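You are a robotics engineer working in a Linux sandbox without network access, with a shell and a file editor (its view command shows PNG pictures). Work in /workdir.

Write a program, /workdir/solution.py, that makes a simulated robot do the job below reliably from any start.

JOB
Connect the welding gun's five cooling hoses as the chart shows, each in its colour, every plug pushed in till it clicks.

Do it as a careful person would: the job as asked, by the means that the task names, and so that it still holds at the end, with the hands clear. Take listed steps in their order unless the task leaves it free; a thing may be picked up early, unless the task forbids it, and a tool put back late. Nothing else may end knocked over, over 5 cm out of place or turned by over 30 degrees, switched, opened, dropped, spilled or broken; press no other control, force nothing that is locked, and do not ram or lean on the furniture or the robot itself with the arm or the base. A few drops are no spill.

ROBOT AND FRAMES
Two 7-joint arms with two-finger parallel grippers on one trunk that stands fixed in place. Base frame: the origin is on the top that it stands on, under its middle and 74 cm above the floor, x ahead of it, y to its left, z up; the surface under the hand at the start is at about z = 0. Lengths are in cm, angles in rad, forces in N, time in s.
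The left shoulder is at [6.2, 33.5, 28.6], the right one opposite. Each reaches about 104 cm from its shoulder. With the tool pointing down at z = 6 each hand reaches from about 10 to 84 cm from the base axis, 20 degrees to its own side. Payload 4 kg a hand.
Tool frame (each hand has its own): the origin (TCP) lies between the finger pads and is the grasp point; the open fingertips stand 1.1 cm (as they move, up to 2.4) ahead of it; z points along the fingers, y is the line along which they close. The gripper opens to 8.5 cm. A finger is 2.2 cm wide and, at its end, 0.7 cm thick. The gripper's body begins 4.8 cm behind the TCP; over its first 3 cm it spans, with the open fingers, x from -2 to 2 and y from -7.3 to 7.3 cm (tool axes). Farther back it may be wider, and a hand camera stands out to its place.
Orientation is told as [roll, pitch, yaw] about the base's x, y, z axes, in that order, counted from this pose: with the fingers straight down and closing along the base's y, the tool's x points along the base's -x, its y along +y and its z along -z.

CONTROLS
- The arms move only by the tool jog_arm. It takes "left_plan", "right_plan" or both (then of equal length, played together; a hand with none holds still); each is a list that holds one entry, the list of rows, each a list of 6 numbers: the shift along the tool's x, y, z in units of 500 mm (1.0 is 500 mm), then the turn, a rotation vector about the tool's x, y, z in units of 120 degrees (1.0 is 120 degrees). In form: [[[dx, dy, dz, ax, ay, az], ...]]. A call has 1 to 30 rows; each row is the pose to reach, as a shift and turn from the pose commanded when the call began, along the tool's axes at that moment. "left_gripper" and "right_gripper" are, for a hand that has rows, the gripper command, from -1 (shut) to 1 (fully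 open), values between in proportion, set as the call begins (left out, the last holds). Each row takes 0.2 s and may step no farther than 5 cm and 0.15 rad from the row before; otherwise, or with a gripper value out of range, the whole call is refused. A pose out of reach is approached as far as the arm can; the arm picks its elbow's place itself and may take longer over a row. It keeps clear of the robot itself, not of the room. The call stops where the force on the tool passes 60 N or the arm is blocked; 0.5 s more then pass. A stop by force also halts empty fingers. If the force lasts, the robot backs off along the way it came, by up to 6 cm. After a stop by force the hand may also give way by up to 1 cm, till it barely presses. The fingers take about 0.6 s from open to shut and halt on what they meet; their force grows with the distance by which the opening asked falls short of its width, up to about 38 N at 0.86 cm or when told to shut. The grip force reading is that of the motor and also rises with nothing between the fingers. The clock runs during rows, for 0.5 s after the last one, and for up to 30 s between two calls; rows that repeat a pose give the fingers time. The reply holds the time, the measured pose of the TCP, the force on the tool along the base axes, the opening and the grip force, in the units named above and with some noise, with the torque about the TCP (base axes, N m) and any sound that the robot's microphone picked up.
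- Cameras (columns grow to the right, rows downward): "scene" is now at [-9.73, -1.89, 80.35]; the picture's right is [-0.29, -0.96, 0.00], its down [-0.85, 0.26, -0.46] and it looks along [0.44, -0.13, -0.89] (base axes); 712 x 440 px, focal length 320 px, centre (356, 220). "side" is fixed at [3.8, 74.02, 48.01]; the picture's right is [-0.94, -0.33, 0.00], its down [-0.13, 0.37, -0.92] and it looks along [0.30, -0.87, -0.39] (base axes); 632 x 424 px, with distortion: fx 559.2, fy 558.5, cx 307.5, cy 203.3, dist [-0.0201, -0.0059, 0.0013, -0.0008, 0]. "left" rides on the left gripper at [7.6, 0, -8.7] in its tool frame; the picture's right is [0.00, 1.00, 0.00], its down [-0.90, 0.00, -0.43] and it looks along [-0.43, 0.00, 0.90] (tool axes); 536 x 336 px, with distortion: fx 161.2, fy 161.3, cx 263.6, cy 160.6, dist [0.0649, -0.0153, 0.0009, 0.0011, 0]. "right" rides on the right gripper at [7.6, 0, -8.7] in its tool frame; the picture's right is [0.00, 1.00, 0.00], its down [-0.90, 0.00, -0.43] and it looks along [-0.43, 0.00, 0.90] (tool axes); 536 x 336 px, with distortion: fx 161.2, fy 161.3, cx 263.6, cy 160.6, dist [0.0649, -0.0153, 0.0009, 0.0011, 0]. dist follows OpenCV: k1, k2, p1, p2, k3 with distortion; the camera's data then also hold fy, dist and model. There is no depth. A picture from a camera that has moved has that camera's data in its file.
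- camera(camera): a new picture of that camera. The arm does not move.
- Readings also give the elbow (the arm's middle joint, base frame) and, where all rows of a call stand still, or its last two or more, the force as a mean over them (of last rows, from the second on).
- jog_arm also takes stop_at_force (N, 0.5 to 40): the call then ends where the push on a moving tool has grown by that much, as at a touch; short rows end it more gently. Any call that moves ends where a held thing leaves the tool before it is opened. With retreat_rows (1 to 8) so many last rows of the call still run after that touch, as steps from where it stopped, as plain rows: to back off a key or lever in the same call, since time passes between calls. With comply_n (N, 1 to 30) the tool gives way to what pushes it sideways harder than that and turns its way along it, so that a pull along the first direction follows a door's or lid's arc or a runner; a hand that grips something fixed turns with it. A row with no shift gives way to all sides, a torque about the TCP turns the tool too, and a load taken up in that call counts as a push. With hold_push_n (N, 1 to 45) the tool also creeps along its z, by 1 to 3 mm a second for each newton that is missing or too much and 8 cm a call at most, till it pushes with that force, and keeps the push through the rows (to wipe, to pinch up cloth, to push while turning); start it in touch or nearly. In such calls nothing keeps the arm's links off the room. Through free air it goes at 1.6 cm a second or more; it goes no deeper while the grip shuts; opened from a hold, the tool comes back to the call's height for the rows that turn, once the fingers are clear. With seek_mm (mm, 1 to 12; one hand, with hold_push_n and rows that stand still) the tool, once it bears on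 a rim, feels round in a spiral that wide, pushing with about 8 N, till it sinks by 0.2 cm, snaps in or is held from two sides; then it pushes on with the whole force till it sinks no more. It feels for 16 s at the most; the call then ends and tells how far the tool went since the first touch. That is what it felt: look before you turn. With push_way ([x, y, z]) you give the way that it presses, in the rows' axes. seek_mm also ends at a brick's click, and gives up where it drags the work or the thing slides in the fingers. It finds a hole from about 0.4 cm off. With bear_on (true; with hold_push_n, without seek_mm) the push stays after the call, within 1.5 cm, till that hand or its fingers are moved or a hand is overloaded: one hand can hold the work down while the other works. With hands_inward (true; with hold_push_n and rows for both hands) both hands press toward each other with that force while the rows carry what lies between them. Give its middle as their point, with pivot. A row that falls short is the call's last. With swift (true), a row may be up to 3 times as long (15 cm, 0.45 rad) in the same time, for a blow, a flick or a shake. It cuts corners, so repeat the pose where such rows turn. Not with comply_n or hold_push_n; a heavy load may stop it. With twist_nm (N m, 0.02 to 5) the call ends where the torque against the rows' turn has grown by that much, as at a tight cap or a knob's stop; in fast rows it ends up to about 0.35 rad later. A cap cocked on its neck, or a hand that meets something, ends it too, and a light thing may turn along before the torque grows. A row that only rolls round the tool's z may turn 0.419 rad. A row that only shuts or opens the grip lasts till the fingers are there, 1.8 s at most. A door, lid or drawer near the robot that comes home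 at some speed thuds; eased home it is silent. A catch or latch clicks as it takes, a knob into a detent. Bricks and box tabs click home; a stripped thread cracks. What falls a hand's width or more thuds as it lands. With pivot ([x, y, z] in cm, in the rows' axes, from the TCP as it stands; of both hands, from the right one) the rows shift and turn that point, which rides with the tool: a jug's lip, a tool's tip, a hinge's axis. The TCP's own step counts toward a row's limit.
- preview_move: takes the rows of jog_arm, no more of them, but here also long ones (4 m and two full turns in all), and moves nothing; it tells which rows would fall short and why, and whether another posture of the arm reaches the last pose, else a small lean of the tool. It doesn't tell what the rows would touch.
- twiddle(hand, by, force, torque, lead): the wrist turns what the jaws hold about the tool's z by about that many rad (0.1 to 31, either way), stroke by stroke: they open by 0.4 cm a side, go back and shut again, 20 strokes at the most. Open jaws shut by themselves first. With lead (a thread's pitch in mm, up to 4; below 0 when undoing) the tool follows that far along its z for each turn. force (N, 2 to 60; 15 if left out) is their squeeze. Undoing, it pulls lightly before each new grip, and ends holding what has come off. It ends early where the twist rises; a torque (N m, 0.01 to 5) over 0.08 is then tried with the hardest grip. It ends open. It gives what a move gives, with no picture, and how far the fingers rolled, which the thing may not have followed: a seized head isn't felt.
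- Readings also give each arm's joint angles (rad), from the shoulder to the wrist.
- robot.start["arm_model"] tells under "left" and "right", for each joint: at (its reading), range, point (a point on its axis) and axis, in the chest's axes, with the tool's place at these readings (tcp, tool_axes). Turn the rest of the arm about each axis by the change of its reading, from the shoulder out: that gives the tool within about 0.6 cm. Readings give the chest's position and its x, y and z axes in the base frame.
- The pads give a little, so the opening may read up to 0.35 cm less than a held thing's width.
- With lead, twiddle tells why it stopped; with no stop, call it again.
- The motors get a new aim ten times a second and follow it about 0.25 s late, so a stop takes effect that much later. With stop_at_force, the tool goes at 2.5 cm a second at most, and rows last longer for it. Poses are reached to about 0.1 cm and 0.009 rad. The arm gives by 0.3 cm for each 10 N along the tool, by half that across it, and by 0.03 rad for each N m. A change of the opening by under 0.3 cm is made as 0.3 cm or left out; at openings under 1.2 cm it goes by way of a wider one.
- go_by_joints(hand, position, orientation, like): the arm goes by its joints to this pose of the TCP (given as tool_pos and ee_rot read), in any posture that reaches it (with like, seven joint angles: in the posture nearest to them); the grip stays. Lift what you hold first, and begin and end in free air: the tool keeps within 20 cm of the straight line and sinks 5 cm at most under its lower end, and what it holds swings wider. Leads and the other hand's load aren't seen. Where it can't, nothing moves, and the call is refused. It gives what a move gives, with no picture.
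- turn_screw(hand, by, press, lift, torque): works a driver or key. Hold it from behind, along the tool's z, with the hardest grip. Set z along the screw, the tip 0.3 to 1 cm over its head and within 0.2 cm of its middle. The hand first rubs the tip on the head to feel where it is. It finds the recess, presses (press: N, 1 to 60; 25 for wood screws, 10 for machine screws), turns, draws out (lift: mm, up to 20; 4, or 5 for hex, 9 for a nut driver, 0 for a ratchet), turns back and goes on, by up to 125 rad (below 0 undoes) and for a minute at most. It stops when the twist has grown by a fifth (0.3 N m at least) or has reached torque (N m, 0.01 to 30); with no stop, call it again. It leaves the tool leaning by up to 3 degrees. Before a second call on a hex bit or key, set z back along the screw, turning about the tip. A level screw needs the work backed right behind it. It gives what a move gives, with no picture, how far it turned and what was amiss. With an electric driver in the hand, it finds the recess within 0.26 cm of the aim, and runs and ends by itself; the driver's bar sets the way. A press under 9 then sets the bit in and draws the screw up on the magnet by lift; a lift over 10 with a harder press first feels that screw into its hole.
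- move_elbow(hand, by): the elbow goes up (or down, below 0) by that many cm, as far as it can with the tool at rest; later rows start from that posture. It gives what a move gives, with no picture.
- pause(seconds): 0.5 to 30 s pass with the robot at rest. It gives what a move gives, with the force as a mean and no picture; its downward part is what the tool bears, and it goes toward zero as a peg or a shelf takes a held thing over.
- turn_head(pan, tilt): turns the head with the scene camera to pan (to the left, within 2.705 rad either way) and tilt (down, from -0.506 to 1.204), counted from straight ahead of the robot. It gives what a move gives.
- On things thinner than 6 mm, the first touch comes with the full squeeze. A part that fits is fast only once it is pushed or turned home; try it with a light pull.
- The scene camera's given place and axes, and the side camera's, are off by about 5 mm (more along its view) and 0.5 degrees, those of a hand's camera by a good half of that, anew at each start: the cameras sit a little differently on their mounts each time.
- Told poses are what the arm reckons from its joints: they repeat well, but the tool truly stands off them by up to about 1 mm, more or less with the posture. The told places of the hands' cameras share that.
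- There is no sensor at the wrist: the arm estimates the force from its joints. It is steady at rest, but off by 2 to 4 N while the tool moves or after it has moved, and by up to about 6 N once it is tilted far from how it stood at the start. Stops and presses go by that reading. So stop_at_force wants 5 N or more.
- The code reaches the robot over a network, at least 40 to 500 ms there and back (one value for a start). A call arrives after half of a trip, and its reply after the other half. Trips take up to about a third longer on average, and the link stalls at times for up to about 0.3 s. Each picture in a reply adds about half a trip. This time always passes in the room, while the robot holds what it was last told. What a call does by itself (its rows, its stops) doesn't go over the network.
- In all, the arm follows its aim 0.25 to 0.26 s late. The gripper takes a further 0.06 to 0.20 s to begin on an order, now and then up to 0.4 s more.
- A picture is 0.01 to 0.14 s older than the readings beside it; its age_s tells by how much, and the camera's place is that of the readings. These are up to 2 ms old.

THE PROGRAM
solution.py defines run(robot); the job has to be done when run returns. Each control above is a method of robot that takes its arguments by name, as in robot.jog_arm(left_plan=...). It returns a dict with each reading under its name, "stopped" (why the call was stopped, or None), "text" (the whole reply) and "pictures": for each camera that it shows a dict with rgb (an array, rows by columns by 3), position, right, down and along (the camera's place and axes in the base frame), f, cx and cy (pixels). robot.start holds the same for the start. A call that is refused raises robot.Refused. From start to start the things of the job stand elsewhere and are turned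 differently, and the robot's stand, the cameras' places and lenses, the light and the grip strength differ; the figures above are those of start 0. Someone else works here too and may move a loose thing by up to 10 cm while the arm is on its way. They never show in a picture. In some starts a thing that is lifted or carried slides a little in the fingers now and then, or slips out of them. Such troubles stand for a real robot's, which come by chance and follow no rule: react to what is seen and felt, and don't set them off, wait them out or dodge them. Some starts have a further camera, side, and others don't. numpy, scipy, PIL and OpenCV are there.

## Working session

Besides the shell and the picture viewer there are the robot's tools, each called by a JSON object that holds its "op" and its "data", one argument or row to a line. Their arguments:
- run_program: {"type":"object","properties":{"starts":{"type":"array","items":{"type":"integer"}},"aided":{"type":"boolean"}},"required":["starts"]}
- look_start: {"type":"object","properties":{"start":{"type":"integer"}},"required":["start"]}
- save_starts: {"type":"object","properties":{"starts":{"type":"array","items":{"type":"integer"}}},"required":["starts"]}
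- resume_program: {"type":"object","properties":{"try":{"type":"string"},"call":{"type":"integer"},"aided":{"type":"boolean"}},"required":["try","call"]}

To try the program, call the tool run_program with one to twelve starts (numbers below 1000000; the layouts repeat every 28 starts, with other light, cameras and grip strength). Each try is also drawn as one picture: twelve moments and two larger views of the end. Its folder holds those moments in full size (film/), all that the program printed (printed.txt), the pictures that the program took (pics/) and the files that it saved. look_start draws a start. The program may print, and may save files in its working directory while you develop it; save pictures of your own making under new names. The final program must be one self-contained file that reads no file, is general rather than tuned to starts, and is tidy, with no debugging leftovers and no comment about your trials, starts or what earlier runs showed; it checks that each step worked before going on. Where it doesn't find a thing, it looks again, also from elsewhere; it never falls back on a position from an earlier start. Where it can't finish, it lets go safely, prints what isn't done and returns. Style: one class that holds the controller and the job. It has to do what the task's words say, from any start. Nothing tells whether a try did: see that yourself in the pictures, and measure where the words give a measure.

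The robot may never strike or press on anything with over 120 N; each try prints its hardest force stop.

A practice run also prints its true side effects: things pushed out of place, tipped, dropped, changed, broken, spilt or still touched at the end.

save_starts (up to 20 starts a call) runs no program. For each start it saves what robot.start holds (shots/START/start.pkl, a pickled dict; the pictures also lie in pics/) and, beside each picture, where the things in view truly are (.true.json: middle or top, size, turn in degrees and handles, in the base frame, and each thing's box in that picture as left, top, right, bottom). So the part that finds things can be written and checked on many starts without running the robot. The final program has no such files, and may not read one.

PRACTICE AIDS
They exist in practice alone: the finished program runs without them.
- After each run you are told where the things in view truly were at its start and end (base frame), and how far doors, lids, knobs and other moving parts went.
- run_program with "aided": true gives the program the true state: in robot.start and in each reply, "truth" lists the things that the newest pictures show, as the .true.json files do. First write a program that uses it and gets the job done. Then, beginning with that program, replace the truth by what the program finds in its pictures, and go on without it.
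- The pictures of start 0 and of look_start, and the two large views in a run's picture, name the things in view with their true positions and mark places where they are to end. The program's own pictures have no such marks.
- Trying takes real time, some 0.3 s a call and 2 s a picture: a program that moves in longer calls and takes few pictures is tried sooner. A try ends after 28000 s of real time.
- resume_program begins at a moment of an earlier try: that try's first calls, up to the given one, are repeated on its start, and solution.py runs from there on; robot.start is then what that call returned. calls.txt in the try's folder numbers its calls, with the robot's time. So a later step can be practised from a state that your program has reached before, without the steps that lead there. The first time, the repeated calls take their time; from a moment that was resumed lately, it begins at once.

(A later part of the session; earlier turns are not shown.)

```bash
cd /workdir && ls && wc -l src/*.py dev1.py && cat src/00_head.py src/10_motion.py src/20_camera.py
```

```text
ba0.py
base.py
coarse.py
dev1.py
geo.py
gv.py
mont.py
pics
pm.py
runs
shots
solution.py
src
start0
top.py
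tri.py
v
   63 src/00_head.py
  110 src/10_motion.py
   68 src/20_camera.py
  122 src/30_gun.py
   95 src/50_plan.py
   52 src/60_act.py
   76 dev1.py
  586 total
"""Connects the five cooling hoses of the welding gun as its chart shows.

Lengths are in cm, angles in rad and forces in N.  A "stance" of a hand is
[x, y, z, yaw, lean, roll]: the place of the fingertips, the heading of what
they hold, how far they point forward along it and how far they roll round it.
"""
import itertools
from types import SimpleNamespace

import cv2
import numpy as np
from scipy.optimize import least_squares
from scipy.spatial import cKDTree
from scipy.spatial.transform import Rotation

# The chart: colour, left port, right port.  Short loops come before the ones round them.
CHART = (("yellow", "F", "G"), ("blue", "C", "E"), ("blue", "D", "J"),
         ("red", "B", "K"), ("red", "A", "H"))
HOSE_LENGTH = {"yellow": 30.0, "blue": 43.0, "red": 54.0}
HOSE_RADIUS = 0.4

# The gun in its own frame: x into it, y to the left, from the table under the mouth of port A.
PORTS = {"A": (0.0, 4.5), "B": (-4.3, 4.5), "C": (-8.6, 4.5), "D": (-12.9, 4.5),
         "E": (-19.0, 6.0), "F": (-24.0, 6.0), "G": (-30.0, 9.2), "H": (-34.3, 9.2),
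         "J": (-39.3, 3.6), "K": (-43.6, 3.6)}
LABEL_FROM_PORT = (0.6, 0.0, 2.18)
BRASS, GREEN, COPPER = (0.22, -0.65), (-0.07, -0.22), (0.5, -0.5)
GUN_BLOCKS = (((0.6, -15.3, 1.0), (5.0, 2.1, 8.2), BRASS),
              ((0.6, -27.0, 1.0), (11.6, -15.9, 11.9), GREEN),
              ((0.6, -36.5, 7.7), (5.3, -27.4, 12.7), COPPER),
              ((0.6, -45.9, 1.0), (5.3, -27.4, 7.1), COPPER))
GUN_FITTINGS = (((0.2, -50.5, 0.0), (13.0, 4.0, 1.0)), ((1.8, -52.0, 2.5), (4.2, -36.0, 12.6)),
                ((12.0, -44.0, 0.0), (30.0, 0.0, 45.0)))

# A plug along its axis, from the middle of its sleeve.
SLEEVE_RADIUS, SLEEVE_HALF, NIPPLE_TIP, FERRULE_END = 0.8, 1.5, 2.95, -2.35

HANDS = ("left", "right")
FINGERTIP = 2.4
WRIST = 31.0
CAMERA = np.array([7.6, 0.0, -8.7])
FINGERS_DOWN = np.diag([-1.0, 1.0, -1.0])
CAMERA_AHEAD = np.diag([1.0, -1.0, -1.0])
READY_GAP = 3.0


class Trouble(Exception):
    """A step did not work out."""


class HoseJob:
    """The controller and the job."""

    def __init__(self, robot):
        self.robot = robot
        self.now = dict(robot.start)
        chest = np.array(robot.start["chest position"])
        self.shoulder = {hand: chest + robot.start["arm_model"][hand]["point"][1] for hand in HANDS}
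        self.mount = {hand: np.zeros(6) for hand in HANDS}
        self.gun = None
        self.plugged = {}
        self.held = None

    # ------------------------------------------------------------------ motion

    @staticmethod
    def wrap(angle):
        return (angle + np.pi) % (2 * np.pi) - np.pi

    @staticmethod
    def pose_of(stance):
        """The TCP and the tool axes of a stance, or of an array of stances."""
        stance = np.asarray(stance, float)
        turns = stance[..., [3, 5, 4]] * [1, 1, -1]
        axes = Rotation.from_euler("ZXY", turns).as_matrix() @ CAMERA_AHEAD
        return stance[..., :3] - FINGERTIP * axes[..., 2], axes

    def pose(self, hand):
        axes = Rotation.from_euler("xyz", self.now[hand + "_ee_rot"]).as_matrix() @ FINGERS_DOWN
        return np.array(self.now[hand + "_tool_pos"]), axes

    def stance(self, hand):
        """The present stance, its yaw counted the way in which the wrist is wound."""
        tcp, axes = self.pose(hand)
        yaw, roll, lean = Rotation.from_matrix(axes @ CAMERA_AHEAD).as_euler("ZXY") * [1, 1, -1]
        joints = self.now[hand + "_joint angles"]
        forearm = tcp - WRIST * axes[:, 2] - self.now[hand + "_elbow"]
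        wound = joints[6] + joints[4] * np.cos(joints[5])
        guess = np.arctan2(forearm[1], forearm[0]) + (-wound if hand == "left" else wound)
        return np.r_[tcp + FINGERTIP * axes[:, 2], guess + self.wrap(yaw - guess), lean, roll]

    def gap(self, hand):
        return self.now[hand + "_finger_gap"]

    def force(self, hand):
        return np.array(self.now[hand + "_wrist_force"])

    def jog(self, rows, gaps=None, **options):
        """One call of jog_arm; rows holds each hand's shifts (cm) and turns (rad) in tool axes."""
        unit = [50.0] * 3 + [np.radians(120)] * 3
        for hand, plan in rows.items():
            options[hand + "_plan"] = [(np.asarray(plan) / unit).tolist()]
        for hand, gap in (gaps or {}).items():
            options[hand + "_gripper"] = float(np.clip(gap / 4.25 - 1, -1, 1))
        reply = self.robot.jog_arm(**options)
        self.now = reply
        return reply

    def rows_to(self, hand, stances):
        tcp, axes = self.pose(hand)
        places, turned = self.pose_of(stances)
        return np.hstack([(places - tcp) @ axes, Rotation.from_matrix(axes.T @ turned).as_rotvec()])

    def spread(self, way, step, turn=0.13):
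        """Stances along a way, close enough together for one row each."""
        stances = []
        for start, end in zip(way, way[1:]):
            change = np.asarray(end) - start
            angle = np.linalg.norm(change[3:]) + 0.3 * np.abs(change[4:]).sum()
            shift = np.linalg.norm(change[:3]) + FINGERTIP * np.abs(change[4:]).sum()
            count = int(np.ceil(max(shift / step, angle / turn, 1)))
            stances.extend(start + change * k / count for k in range(1, count + 1))
        return np.array(stances)

    def glide(self, ways, step=4.0, gap=None, **options):
        """Takes each hand through its stances.  Tells whether all arrived without a stop."""
        paths = {hand: self.spread([self.stance(hand), *way], step) for hand, way in ways.items()}
        count = max(len(path) for path in paths.values())
        gaps = None if gap is None else dict.fromkeys(ways, gap)
        for part in np.array_split(np.arange(count), -(-count // 20)):
            rows = {hand: self.rows_to(hand, path[np.minimum(part, len(path) - 1)])
                    for hand, path in paths.items()}
            if self.jog(rows, gaps, **options)["stopped"]:
                return False
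            for hand, path in paths.items():
                tcp, axes = self.pose(hand)
                place, turned = self.pose_of(path[min(part[-1], len(path) - 1)])
                if np.linalg.norm(place - tcp) > 1.5 or np.abs(turned - axes).max() > 0.08:
                    return False
        return True

    def set_gap(self, hand, gap):
        self.jog({hand: np.zeros((2, 6))}, {hand: gap})

    def reach_margin(self, hand, stances):
        """How far (cm) the wrist stays inside the shell that it can reach round the shoulder."""
        tcp, axes = self.pose_of(stances)
        arm = tcp - WRIST * axes[..., 2] - self.shoulder[hand]
        distance = np.linalg.norm(arm, axis=-1)
        wound = np.abs(np.asarray(stances)[..., 3] - np.arctan2(arm[..., 1], arm[..., 0]))
        return np.minimum(np.minimum(distance - 25.5, 72.0 - distance), 15 * (2.7 - wound))

    def eased(self, hand, way, start=None):
        """A way in short steps, the hand tilted about its fingertips where it would not reach."""
        stances = self.spread([self.stance(hand) if start is None else start, *way], 3.9, 0.128)
        for _ in range(4):
            tcp, axes = self.pose_of(stances)
            arm = tcp - WRIST * axes[..., 2] - self.shoulder[hand]
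            flat = np.linalg.norm(arm[:, :2], axis=1)
            near, far = (np.sqrt(np.maximum(limit ** 2 - arm[:, 2] ** 2, 0)) for limit in (27.5, 70.0))
            tilt = np.clip((np.clip(flat, near, far) - flat) / (WRIST + FINGERTIP), -0.15, 0.15)
            bearing = np.arctan2(arm[:, 1], arm[:, 0]) - stances[:, 3]
            stances[:, 4] -= tilt * np.cos(bearing)
            stances[:, 5] -= tilt * np.sin(bearing)
        return list(stances)

    def looking_from(self, camera, yaw, lean, roll=0.0):
        """The stance that brings the hand's camera to a place."""
        stance = np.array([0.0, 0.0, 0.0, yaw, lean, roll])
        tcp, axes = self.pose_of(stance)
        stance[:3] = camera - tcp - axes @ CAMERA
        return stance

    # ----------------------------------------------------------------- cameras

    def look(self, camera):
        """A new picture, with its camera's place corrected as far as that is known."""
        picture = self.robot.camera(camera=camera)["pictures"][camera]
        view = SimpleNamespace(
            camera=camera, rgb=np.asarray(picture["rgb"], np.float32),
            told_origin=np.array(picture["position"], float),
            told_axes=np.array([picture[key] for key in ("right", "down", "along")], float).T,
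            focal=np.array([picture["f"], picture.get("fy", picture["f"])]),
            centre=np.array([picture["cx"], picture["cy"]]),
            dist=np.array(picture.get("dist", np.zeros(5)), float))
        view.free = np.ones(view.rgb.shape[:2], np.float32)
        self.place(view, np.zeros(6))
        if camera in HANDS:
            view.tcp, view.tool = self.pose(camera)
            self.hide_fingers(view, self.gap(camera) / 2)
            self.place(view, self.mount[camera])
        return view

    @staticmethod
    def place(view, error):
        view.axes = view.told_axes @ Rotation.from_rotvec(error[:3]).as_matrix()
        view.origin = view.told_origin + view.told_axes @ error[3:]

    def hide_fingers(self, view, half_gap):
        side = np.array([(1.2, half_gap + 1.3, 3.1), (1.7, half_gap + 1.7, -0.2),
                         (1.7, half_gap + 3.6, -1.3), (1.9, 7.6, -5.8)])
        outline = np.vstack([side[::-1] * [1, -1, 1], side])
        corners = self.project(view, view.tcp + outline @ view.tool.T, anywhere=True)
        cv2.fillPoly(view.free, [np.vstack([corners, [[9000, 9000], [-9000, 9000]]]).astype(np.int32)], 0)

    @staticmethod
    def project(view, points, anywhere=False):
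        """Pixels of points; what the lens cannot see falls far outside the picture."""
        local = (points - view.origin) @ view.axes
        depth = np.maximum(local[..., 2], 1e-3)
        x, y = local[..., 0] / depth, local[..., 1] / depth
        k1, k2, p1, p2, k3 = view.dist
        square = np.minimum(x * x + y * y, 4.5)
        scale = 1 + square * (k1 + square * (k2 + square * k3))
        if not anywhere:
            x, y = np.clip(x, -50, 50), np.clip(y, -50, 50)
        bent = np.stack([x * scale + 2 * p1 * x * y + p2 * (square + 2 * x * x),
                         y * scale + 2 * p2 * x * y + p1 * (square + 2 * y * y)], -1)
        return bent * view.focal + view.centre

    @staticmethod
    def sample(image, pixels):
        """The values of an image at any array of pixels, zero outside it."""
        flat = pixels.reshape(-1, 2).astype(np.float32)
        count = len(flat)
        padded = np.zeros((count // 1024 + 1, 1024, 2), np.float32)
        padded.reshape(-1, 2)[:count] = flat
        values = cv2.remap(image, padded, None, cv2.INTER_LINEAR)
        return values.reshape(-1, *image.shape[2:])[:count].reshape(pixels.shape[:-1] + image.shape[2:])

    def chroma(self, view):
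        """Log ratios of red and of blue to green, with the grey table as zero."""
        light = np.log(view.rgb + 6)
        ratios = light[..., [0, 2]] - light[..., [1]]
        table = np.stack(np.meshgrid(np.arange(8.0, 40), np.arange(-55.0, 15), 0.0), -1).reshape(-1, 3)
        pixels = self.project(view, table)
        seen = self.sample(view.free, pixels) > 0.99
        if seen.sum() > 50:
            ratios -= np.median(self.sample(ratios, pixels[seen]), axis=0)
        return ratios
```

```bash
cd /workdir && cat src/30_gun.py src/50_plan.py src/60_act.py
```

```text
    # --------------------------------------------------------------------- gun

    def from_gun(self, points, gun=None):
        """Points of the gun's frame in the base frame; gun is its x, y and yaw."""
        x, y, yaw = np.moveaxis(self.gun if gun is None else gun, -1, 0)
        u, v, z = np.moveaxis(np.asarray(points, float), -1, 0)
        cos, sin = np.cos(yaw), np.sin(yaw)
        return np.stack(np.broadcast_arrays(x + cos * u - sin * v, y + sin * u + cos * v, z), -1)

    def to_gun(self, points):
        return (points - [*self.gun[:2], 0]) @ Rotation.from_rotvec([0, 0, self.gun[2]]).as_matrix()

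    def port(self, name):
        return self.from_gun([0.0, *PORTS[name]])

    def match_blocks(self, views, near, span):
        """The pose at which the gun's brass, green and copper blocks fit the pictures, and how well."""
        maps = []
        for view in views:
            ratios = cv2.GaussianBlur(self.chroma(view), (0, 0), 0.7)
            for low, high, colour in GUN_BLOCKS:
                along, across = ratios @ np.float32(colour), ratios @ np.float32([-colour[1], colour[0]])
                like = np.clip(along / (0.6 * np.dot(colour, colour)), 0, 1)
                like *= np.exp(-(np.arctan2(across, along) / 0.35) ** 2) * view.free
                edges = ((low[0] + 0.3, high[2]), (high[0] - 0.3, high[2]), (low[0], low[2] + 0.4))
                points = [(u, v, z) for v in np.linspace(low[1] + 0.3, high[1] - 0.3, 6) for u, z in edges]
                maps.append((view, like.astype(np.float32), np.array(points)))
        best = np.array(near, float)
        for reach, step in ((span, (1.5, 1.5, 0.05)), ((2, 2, 0.06), (0.25, 0.25, 0.01))):
            steps = [np.arange(-a, a + b / 2, b) for a, b in zip(reach, step)]
            poses = best + np.stack(np.meshgrid(*steps), -1).reshape(-1, 1, 3)
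            score = np.mean([self.sample(like, self.project(view, self.from_gun(points, poses))).mean(1)
                             for view, like, points in maps], axis=0)
            best = poses[score.argmax(), 0]
        return best, score.max()

    def find_gun(self):
        for head in (None, (-0.25, 0.95), (0.35, 0.95), (-0.8, 0.95)):
            if head:
                self.glide({hand: [np.array([40, self.shoulder[hand][1] * 1.2, 40, 0, 0, 0])] for hand in HANDS})
                self.now = self.robot.turn_head(pan=head[0], tilt=head[1])
            gun, score = self.match_blocks([self.look("scene")], (50, 10, 0), (24, 42, 0.3))
            if score > 0.5:
                self.gun = gun
                return
        raise Trouble("the welding gun was not found")

    def find_labels(self, view, slack):
        """Pixels of the white port labels that lie within slack of where they are expected."""
        cell = 0.07
        v, z = np.meshgrid(np.arange(8, -52, -cell), np.arange(18, -1, -cell))
        pixels = self.project(view, self.from_gun(np.stack([np.full_like(v, LABEL_FROM_PORT[0]), v, z], -1)))
        white = self.sample(np.ascontiguousarray(view.rgb[..., 2]), pixels)
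        seen = cv2.erode(self.sample(view.free, pixels), np.ones((37, 41))) > 0.99
        across, up = np.abs(np.meshgrid(np.arange(-19, 20) * cell, np.arange(-17, 18) * cell))
        plate = cv2.GaussianBlur(np.float32((across < 1.04) & (up < 0.9)), (0, 0), 2)
        round_letter = np.float32((across > 0.58) | (up > 0.74))
        match = cv2.matchTemplate(white, plate, cv2.TM_CCOEFF_NORMED, mask=round_letter)
        match = np.pad(np.nan_to_num(match, nan=0, posinf=0, neginf=0), ((17, 17), (19, 19))) * seen
        cells = {name: np.int32([(18 - height - LABEL_FROM_PORT[2]) / cell, (8 - side) / cell])
                 for name, (side, height) in PORTS.items()}

        def window(image, middle, half):
            return image[middle[0] - half:middle[0] + half + 1, middle[1] - half:middle[1] + half + 1]

        half = int(slack / cell)
        loose = cv2.GaussianBlur(cv2.dilate(np.clip(match, 0, 1) ** 4, np.ones((7, 7))), (0, 0), 3)
        total = sum(window(loose, middle, half) for middle in cells.values())
        shift = np.array(np.unravel_index(total.argmax(), total.shape)) - half
        found = {}
        for name, middle in cells.items():
            near = window(match, middle + shift, 8)
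            peak = middle + shift - 8 + np.unravel_index(near.argmax(), near.shape)
            top = window(match, peak, 1)
            if top.min() > 0.7 and top[1, 1] == top.max():
                lines = (top[1], top[:, 1])
                fine = [(a - c) / (2 * (a - 2 * b + c) - 1e-9) for a, b, c in lines]
                found[name] = self.sample(pixels.astype(np.float32), peak[::-1] + np.array(fine))
        return found

    def fit_gun(self, views):
        """Finds the gun's pose and how each camera sits on its hand, from the labels."""
        def misfit(state):
            parts = [state[3:] / np.tile([0.006] * 3 + [0.3] * 3, 2), (state[:3] - self.gun) / [5, 5, 0.2]]
            for view in views:
                self.place(view, state[3:].reshape(2, 6)[HANDS.index(view.camera)])
                for name, pixel in view.labels.items():
                    label = self.from_gun(np.add([0.0, *PORTS[name]], LABEL_FROM_PORT), state[:3])
                    parts.append((self.project(view, label) - pixel) / 0.3)
            return np.concatenate(parts)

        for slack in (2.0, 0.5):
            for view in views:
                view.labels = self.find_labels(view, slack)
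            fit = least_squares(misfit, np.r_[self.gun, self.mount["left"], self.mount["right"]], loss="soft_l1")
            errors = np.abs(misfit(fit.x)[15:])
            self.gun, self.mount = fit.x[:3], dict(zip(HANDS, fit.x[3:].reshape(2, 6)))
        counts = [sum(len(view.labels) for view in views if view.camera == hand) for hand in HANDS]
        return min(counts) >= 8 and np.median(errors) < 1.5

    def measure_gun(self):
        """Shows the labels to both hand cameras from several sides."""
        views = []
        for back in (16, 21, 12):
            for outlooks in (((back, 2, 25, 1.6, 0.0), (back, -45, 25, -1.6, 0.0)),
                             ((back, -22, 25, -1.6, 0.0), (back, -52, 27, -0.9, 0.25)),
                             ((back, 8, 27, 0.9, 0.25), (back, -20, 25, 1.6, 0.0))):
                views += self.look_from(outlooks)
            self.gun = self.match_blocks(views, self.gun, (4.5, 3, 0.05))[0]
            if self.fit_gun(views):
                return
        raise Trouble("the gun's ports could not be measured")

    def look_from(self, outlooks):
        """A picture by each hand, from (distance before the gun, side, height, yaw, lean)."""
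        ways = {}
        for hand, (back, side, height, yaw, lean) in zip(HANDS, outlooks):
            stance = self.looking_from(self.from_gun([-back, side, height]), self.gun[2] + yaw, lean)
            ways[hand] = self.eased(hand, [stance])
        self.glide(ways, gap=READY_GAP)
        return [self.look(hand) for hand in HANDS]

    # ---------------------------------------------------------------- planning

    @staticmethod
    def hand_balls(gap):
        """The hand as balls in the tool frame: x, y, z, radius."""
        half = gap / 2
        side = [(x, half + 0.45, z, 0.45) for x in (-0.7, 0.7) for z in (2.0, 1.2, 0.2, -0.9)]
        side += [(0, half + 1.5, -2.6, 1.5), (0, 1.5, -6.5, 2.0), (6.0, 3.5, -16.0, 2.0)]
        side += [(x, y, z, 1.1) for x in (-0.8, 0.8) for y, z in ((half / 2 + 4.0, -4.6), (half / 4 + 5.5, -7.0))]
        middle = [(0, 0, -12.5, 4.1), (0, 0, -18, 4.7), (0, 0, -25, 4.7), (8, 0, -10, 2.3), (-4.7, 0, -10.2, 2.0)]
        return np.array(side + [(x, -y, z, r) for x, y, z, r in side] + middle)

    def balls_at(self, stances, gap):
        balls = self.hand_balls(gap)
        tcp, axes = self.pose_of(np.atleast_2d(stances))
        return tcp[:, None] + np.einsum("sij,bj->sbi", axes, balls[:, :3]), balls[:, 3]

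    @staticmethod
    def box_distance(points, low, high):
        outside = np.maximum(np.subtract(low, points), points - high)
        return np.linalg.norm(np.maximum(outside, 0), axis=-1) + np.minimum(outside.max(-1), 0)

    def room_distance(self, points):
        """The distance of points from the gun, the chart, the caddy and the robot's own stand."""
        local = self.to_gun(points)
        gun = [self.box_distance(local, *box[:2]) for box in GUN_BLOCKS + GUN_FITTINGS]
        return np.min(gun + [self.box_distance(points, *box) for box in self.furniture], axis=0)

    def clearance(self, stances, gap):
        centres, radii = self.balls_at(stances, gap)
        return (self.room_distance(centres) - radii).min(1)

    @staticmethod
    def grip_depth(height, lean, roll):
        """How far the fingertips can pass a round thing at this height without touching the table."""
        corner = 1.1 * np.abs(np.sin(lean)) + 1.5 * np.abs(np.sin(roll))
        return np.minimum((height - 0.1 - corner) / (np.cos(lean) * np.cos(roll)), 0.7)

    def grip_stances(self, hand, at, yaw, leans, rolls):
        """Stances that pinch a point of a plug or hose, for all these leans and rolls."""
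        arm = at - self.shoulder[hand]
        facing = np.arctan2(arm[1], arm[0])
        stances = np.array([[*at, facing + self.wrap(yaw - facing), lean, roll] for lean in leans for roll in rolls])
        depth = self.grip_depth(at[2], stances[:, 4], stances[:, 5])
        stances[:, :3] += depth[:, None] * self.pose_of(stances)[1][..., 2]
        return stances, depth

    def port_stance(self, name, grip, roll, short):
        """The stance that holds a plug on the axis of a port, that much short of its seat."""
        stance = np.array([0, 0, 0, self.gun[2], grip.lean, roll])
        tcp, axes = self.pose_of(stance)
        stance[:3] = self.from_gun([-SLEEVE_HALF - short, *PORTS[name]]) - tcp - axes @ grip.middle
        return stance

    def port_roll(self, hand, name, grip):
        """The best roll of the hand at a port and its cost, which is infinite if none will do."""
        rolls = np.linspace(-0.5, 0.5, 11)
        stances = np.array([self.port_stance(name, grip, roll, short) for short in (0, 4) for roll in rolls])
        centres, radii = self.balls_at(stances, READY_GAP)
        room = (self.room_distance(centres) - radii).min(1)
        for other in self.plugged:
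            stub = self.from_gun([(-back, *PORTS[other]) for back in range(7)])
            apart = np.linalg.norm(centres[:, :, None] - stub, axis=-1).min(2) - radii - SLEEVE_RADIUS
            room = np.minimum(room, apart.min(1))
        room, reach = room.reshape(2, -1).min(0), self.reach_margin(hand, stances).reshape(2, -1).min(0)
        cost = 4 * np.abs(rolls) + 0.4 * np.maximum(5 - reach, 0) + 3 * np.maximum(0.7 - room, 0)
        cost[(room < 0.1) | (reach < 0.5)] = np.inf
        return rolls[cost.argmin()], cost.min()

    def grip_of(self, stance, plug):
        """How a plug sits in a hand at this stance: its middle in the tool frame and the hand's lean on it."""
        tcp, axes = self.pose_of(stance)
        middle, axis = (plug.at - tcp) @ axes, plug.axis @ axes
        return SimpleNamespace(middle=middle * [1, 0, 1], lean=np.arctan2(axis[2], axis[0]))

    def plan_connection(self, plug, name, hands=HANDS):
        """The cheapest way to take a plug and bring it to a port, or None."""
        best = None
        for hand, lean in itertools.product(hands, (0.15, 0.3, 0.45, 0.6)):
            yaw = np.arctan2(plug.axis[1], plug.axis[0])
            stances, depth = self.grip_stances(hand, plug.at, yaw, [lean], np.linspace(-0.24, 0.24, 5))
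            raised = stances + [0, 0, 8, 0, 0, 0]
            reach = np.minimum(self.reach_margin(hand, stances), self.reach_margin(hand, raised))
            room = np.minimum(self.clearance(stances, READY_GAP), self.clearance(raised, READY_GAP))
            cost = 5 * np.abs(stances[:, 5]) + 4 * abs(lean - 0.33) + 0.4 * np.maximum(5 - reach, 0)
            cost += 2 * np.maximum(1.2 - room, 0)
            cost[(depth < 0.05) | (reach < 0.5) | (room < 0.35)] = np.inf
            stance = stances[cost.argmin()]
            total = cost.min()
            if total < np.inf:
                total += self.port_roll(hand, name, self.grip_of(stance, plug))[1]
            if total < (best.cost if best else np.inf):
                best = SimpleNamespace(hand=hand, stance=stance, plug=plug, port=name, cost=total)
        return best

    # ----------------------------------------------------------------- actions

    def parked(self, hand):
        return np.array([30.0, 30.0 if hand == "left" else -44.0, 48.0, 0.0, 0.0, 0.0])

    def hover(self, hand, stance):
        """Parks the other hand and brings this one over a stance."""
        other = HANDS[hand == "left"]
        here = self.stance(hand)
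        over = stance + [0, 0, 9, 0, 0, 0]
        high = np.r_[over[:2], max(over[2], 17.0), over[3:]]
        self.glide({other: self.eased(other, [self.parked(other)])})
        return self.glide({hand: self.eased(hand, [np.r_[here[:2], max(here[2], 17.0), here[3:]], high, over])}, gap=READY_GAP)

    def route(self, hand, name, grip, roll):
        """The way of a lifted plug to the front of its port, round the loops that are there already."""
        here = self.stance(hand)
        back, side, _ = self.to_gun(here[:3]) * [-1, 1, 1]
        goal = self.port_stance(name, grip, roll, 2.0)
        port_side, height = PORTS[name]
        crossed = [other for other in self.plugged if (PORTS[other][0] - side) * (PORTS[other][0] - port_side) < 0]
        out = 22.0 if crossed else 12.0
        turn = self.gun[2] - here[3]
        way = [np.r_[self.from_gun([-max(back, out), side, max(here[2], 6.0)]), here[3] + 0.3 * turn, grip.lean, 0],
               np.r_[self.from_gun([-out, port_side, height + 5]), goal[3:]],
               np.r_[self.from_gun([-7.0, port_side, height + 4]), goal[3:]]]
        return self.eased(hand, way) + [self.port_stance(name, grip, roll, 3.0)]

    def connect(self, plan):
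        hand, name = plan.hand, plan.port
        self.hover(hand, plan.stance)
        self.glide({hand: [plan.stance + [0, 0, 2, 0, 0, 0]]})
        self.glide({hand: [plan.stance]}, step=1.0)
        stance = self.stance(hand)
        self.set_gap(hand, 0)
        grip = self.grip_of(stance, plan.plug)
        self.glide({hand: [stance + [0, 0, 3, 0, 0, 0]]}, step=1.5)
        self.look(hand)
        roll = self.port_roll(hand, name, grip)[0]
        self.glide({hand: self.route(hand, name, grip, roll)}, step=3.0)
        self.look(hand)
        self.glide({hand: [self.port_stance(name, grip, roll, 1.9)]}, step=0.6)
        way = self.pose(hand)[1].T @ [np.cos(self.gun[2]), np.sin(self.gun[2]), 0]
        reply = self.jog({hand: np.zeros((5, 6))}, hold_push_n=28, seek_mm=4, push_way=way.tolist())
        if "snap" in reply.get("heard", ""):
            self.plugged[name] = plan.plug.colour
        self.jog({hand: [np.r_[-way * k, 0, 0, 0] for k in (0.5, 1.0, 1.4)]})
        self.set_gap(hand, READY_GAP)
        here = self.stance(hand)
        self.glide({hand: self.eased(hand, [here + [-1, 0, 3, 0, 0, 0], np.r_[here[0] - 4, here[1], 18, here[3:]]])}, step=3)
        return name in self.plugged
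```

```bash
cd /workdir && cat dev1.py mont.py geo.py; ls runs; ls runs/008_start6 | head -50
```

```text
import pickle, time
class Dev(HoseJob):
    npic=0; nsurvey=0
    def jog(self, rows, gaps=None, **o):
        r=super().jog(rows,gaps,**o)
        extra=[l for l in r['text'].split('\n') if not l.startswith(('left_','right_','chest','head','time_s','left joints','right joints'))]
        for h in rows:
            print(f"  {r['time_s']:.1f} {h[0]} n={len(rows[h])} st",np.round(self.stance(h),2).tolist(),'F',r[h+'_wrist_force'],'gap',r[h+'_finger_gap'],'q',np.round(r[h+'_joint angles'],1).tolist(),'el',round(r[h+'_elbow'][1]),{k:v for k,v in o.items() if k!='push_way'} or '',*extra,file=LOG)
        if extra: print(r['time_s'],extra)
        return r
    def look(self,camera):
        orig=self.robot.camera; box={}
        def cam(camera):
            box['r']=orig(camera=camera); return box['r']
        real=self.robot
        self.robot=SimpleNamespace(camera=cam)
        try: v=super().look(camera)
        finally: self.robot=real
        v.truth=box['r'].get('truth'); v.time=self.now['time_s']; v.n=self.npic; self.npic+=1
        if camera in HANDS: v.gap=self.gap(camera)
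        d={k:x for k,x in vars(v).items() if k not in('rgb','free')}; d['rgb']=v.rgb.astype(np.uint8); d['gun']=self.gun; d['plugged']=dict(self.plugged); d['tag']=getattr(self,'tag','')
        d['rgb']=cv2.imencode('.png',d['rgb'])[1]
        pickle.dump(d,open(f'view{v.n:03d}.pkl','wb'))
        return v
    def survey_views(self):
        views=[]
        self.tag=f'survey{self.nsurvey}'; self.nsurvey+=1
        for o in (((5,0,33,0,-0.15),(5,-44,33,0,-0.15)),((22,4,33,1.57,-0.1),(25,-22,33,-1.57,0.1)),((25,-8,33,1.57,0.1),(24,-50,33,-1.57,-0.1))):
            views+=self.look_from(o)
        self.tag=''
        return views
    def true_plugs(self,views):
        hoses={}
        for v in views:
            T=v.truth['things'] if isinstance(v.truth,dict) else v.truth
            for t in T:
                hoses[(t['name'],tuple(np.round(t['centre'],0)))]=t
        T=list(hoses.values()); plugs=[]
        for t in T:
            if 'hose plug' in t['name']:
                col=t['name'].split()[0]; c=np.array(t['centre'])
                if any(np.linalg.norm(p.centre-c)<0.5 for p in plugs): continue
                best=min(((abs(np.linalg.norm(np.array(k)-c)-2.4),i,np.array(k)) for i,h in enumerate(T) if h['name']==col+' cooling hose' for k in h['corners']),key=lambda x:x[0])
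                a=c-best[2]; a/=np.linalg.norm(a)
                plugs.append(SimpleNamespace(colour=col,centre=c,at=c-0.3*a,axis=a,hose=best[1],res=best[0],t=t))
        return plugs
    def run(self):
        self.furniture=[((-6,-5.5,0),(9,5.5,14)),((1,28,0),(11,38,35)),((1,-38,0),(11,-28,35))]
        self.find_gun(); print('coarse',self.gun)
        self.measure_gun(); print('gun',self.gun.round(3),{h:m.round(3).tolist() for h,m in self.mount.items()})
        for col,a,b in CHART:
            mate=None
            for name in (a,b):
                views=self.survey_views(); self.look('scene')
                plugs=self.true_plugs(views)
                for p in plugs: p.port=next((n for n in self.plugged if np.linalg.norm(self.port(n)-p.at)<2.5),None)
                free=[p for p in plugs if p.colour==col and not p.port]
                print(name,[(p.colour[0],p.hose,p.centre.tolist(),round(float(np.arctan2(p.axis[1],p.axis[0])),2),round(p.res,1)) for p in plugs if not p.port])
                if name==a:
                    free=[p for p in free if any(q.hose==p.hose and q.at[1]<p.at[1] for q in free)]
                    free.sort(key=lambda p:-p.at[0])
                else:
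                    h=[p.hose for p in plugs if p.port==a]
                    free=[p for p in free if p.hose in h]
                plans=[x for x in (self.plan_connection(p,name) for p in free) if x]
                if not plans: print('NO PLAN',name); break
                plan=plans[0]; print('plan',plan.hand,plan.stance.round(2),round(plan.cost,1))
                self.tag='connect'+name
                ok=self.connect(plan); print('ok',ok,self.now['time_s'])
                if not ok: break
        self.survey_views(); self.look('scene')
LOG=open('log.txt','w')
def run(robot):
    try: Dev(robot).run()
    finally: LOG.flush()
import sys, cv2, numpy as np
out,cols,scale=sys.argv[1],int(sys.argv[2]),float(sys.argv[3])
ims=[]
for f in sys.argv[4:]:
    im=cv2.imread(f)
    if 'left' in f.split('/')[-1] or 'right' in f.split('/')[-1]: im=im[::-1,::-1].copy()
    im=cv2.resize(im,None,fx=scale,fy=scale,interpolation=cv2.INTER_CUBIC if scale>1 else cv2.INTER_AREA)
    cv2.putText(im,f.split('/')[-1][:-4],(4,14),0,0.5,(0,255,0),1)
    ims.append(im)
H=max(i.shape[0] for i in ims);W=max(i.shape[1] for i in ims)
rows=(len(ims)+cols-1)//cols
M=np.zeros((rows*H,cols*W,3),np.uint8)
for k,i in enumerate(ims): M[k//cols*H:k//cols*H+i.shape[0],k%cols*W:k%cols*W+i.shape[1]]=i
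cv2.imwrite(out,M)
import json, numpy as np, cv2
def load(f):
    c=json.load(open(f+'.json')); c['rgb']=cv2.imread(f+'.png')[:,:,::-1].copy(); return c
def proj(c,P):
    P=np.asarray(P,float); d=P-np.array(c['position'])
    z=d@np.array(c['along']); x=d@np.array(c['right'])/z; y=d@np.array(c['down'])/z
    k=c.get('dist',[0]*5); r2=x*x+y*y; q=1+k[0]*r2+k[1]*r2*r2+k[4]*r2**3
    xd=x*q+2*k[2]*x*y+k[3]*(r2+2*x*x); yd=y*q+k[2]*(r2+2*y*y)+2*k[3]*x*y
    return np.stack([c['f']*xd+c['cx'],c.get('fy',c['f'])*yd+c['cy']],-1)
002_start1
003_start0
004_start0
005_start0
006_start0
007_start0
008_start6
calls.txt
film
film.png
log.txt
pics
printed.txt
solution.py
view000.pkl
view001.pkl
view002.pkl
view003.pkl
view004.pkl
view005.pkl
view006.pkl
view007.pkl
view008.pkl
view009.pkl
view010.pkl
view011.pkl
view012.pkl
view013.pkl
view014.pkl
view015.pkl
view016.pkl
view017.pkl
view018.pkl
view019.pkl
view020.pkl
view021.pkl
view022.pkl
view023.pkl
view024.pkl
view025.pkl
view026.pkl
view027.pkl
view028.pkl
view029.pkl
view030.pkl
view031.pkl
view032.pkl
view033.pkl
view034.pkl
view035.pkl
view036.pkl
view037.pkl
view038.pkl
view039.pkl
view040.pkl
view041.pkl
view042.pkl
```

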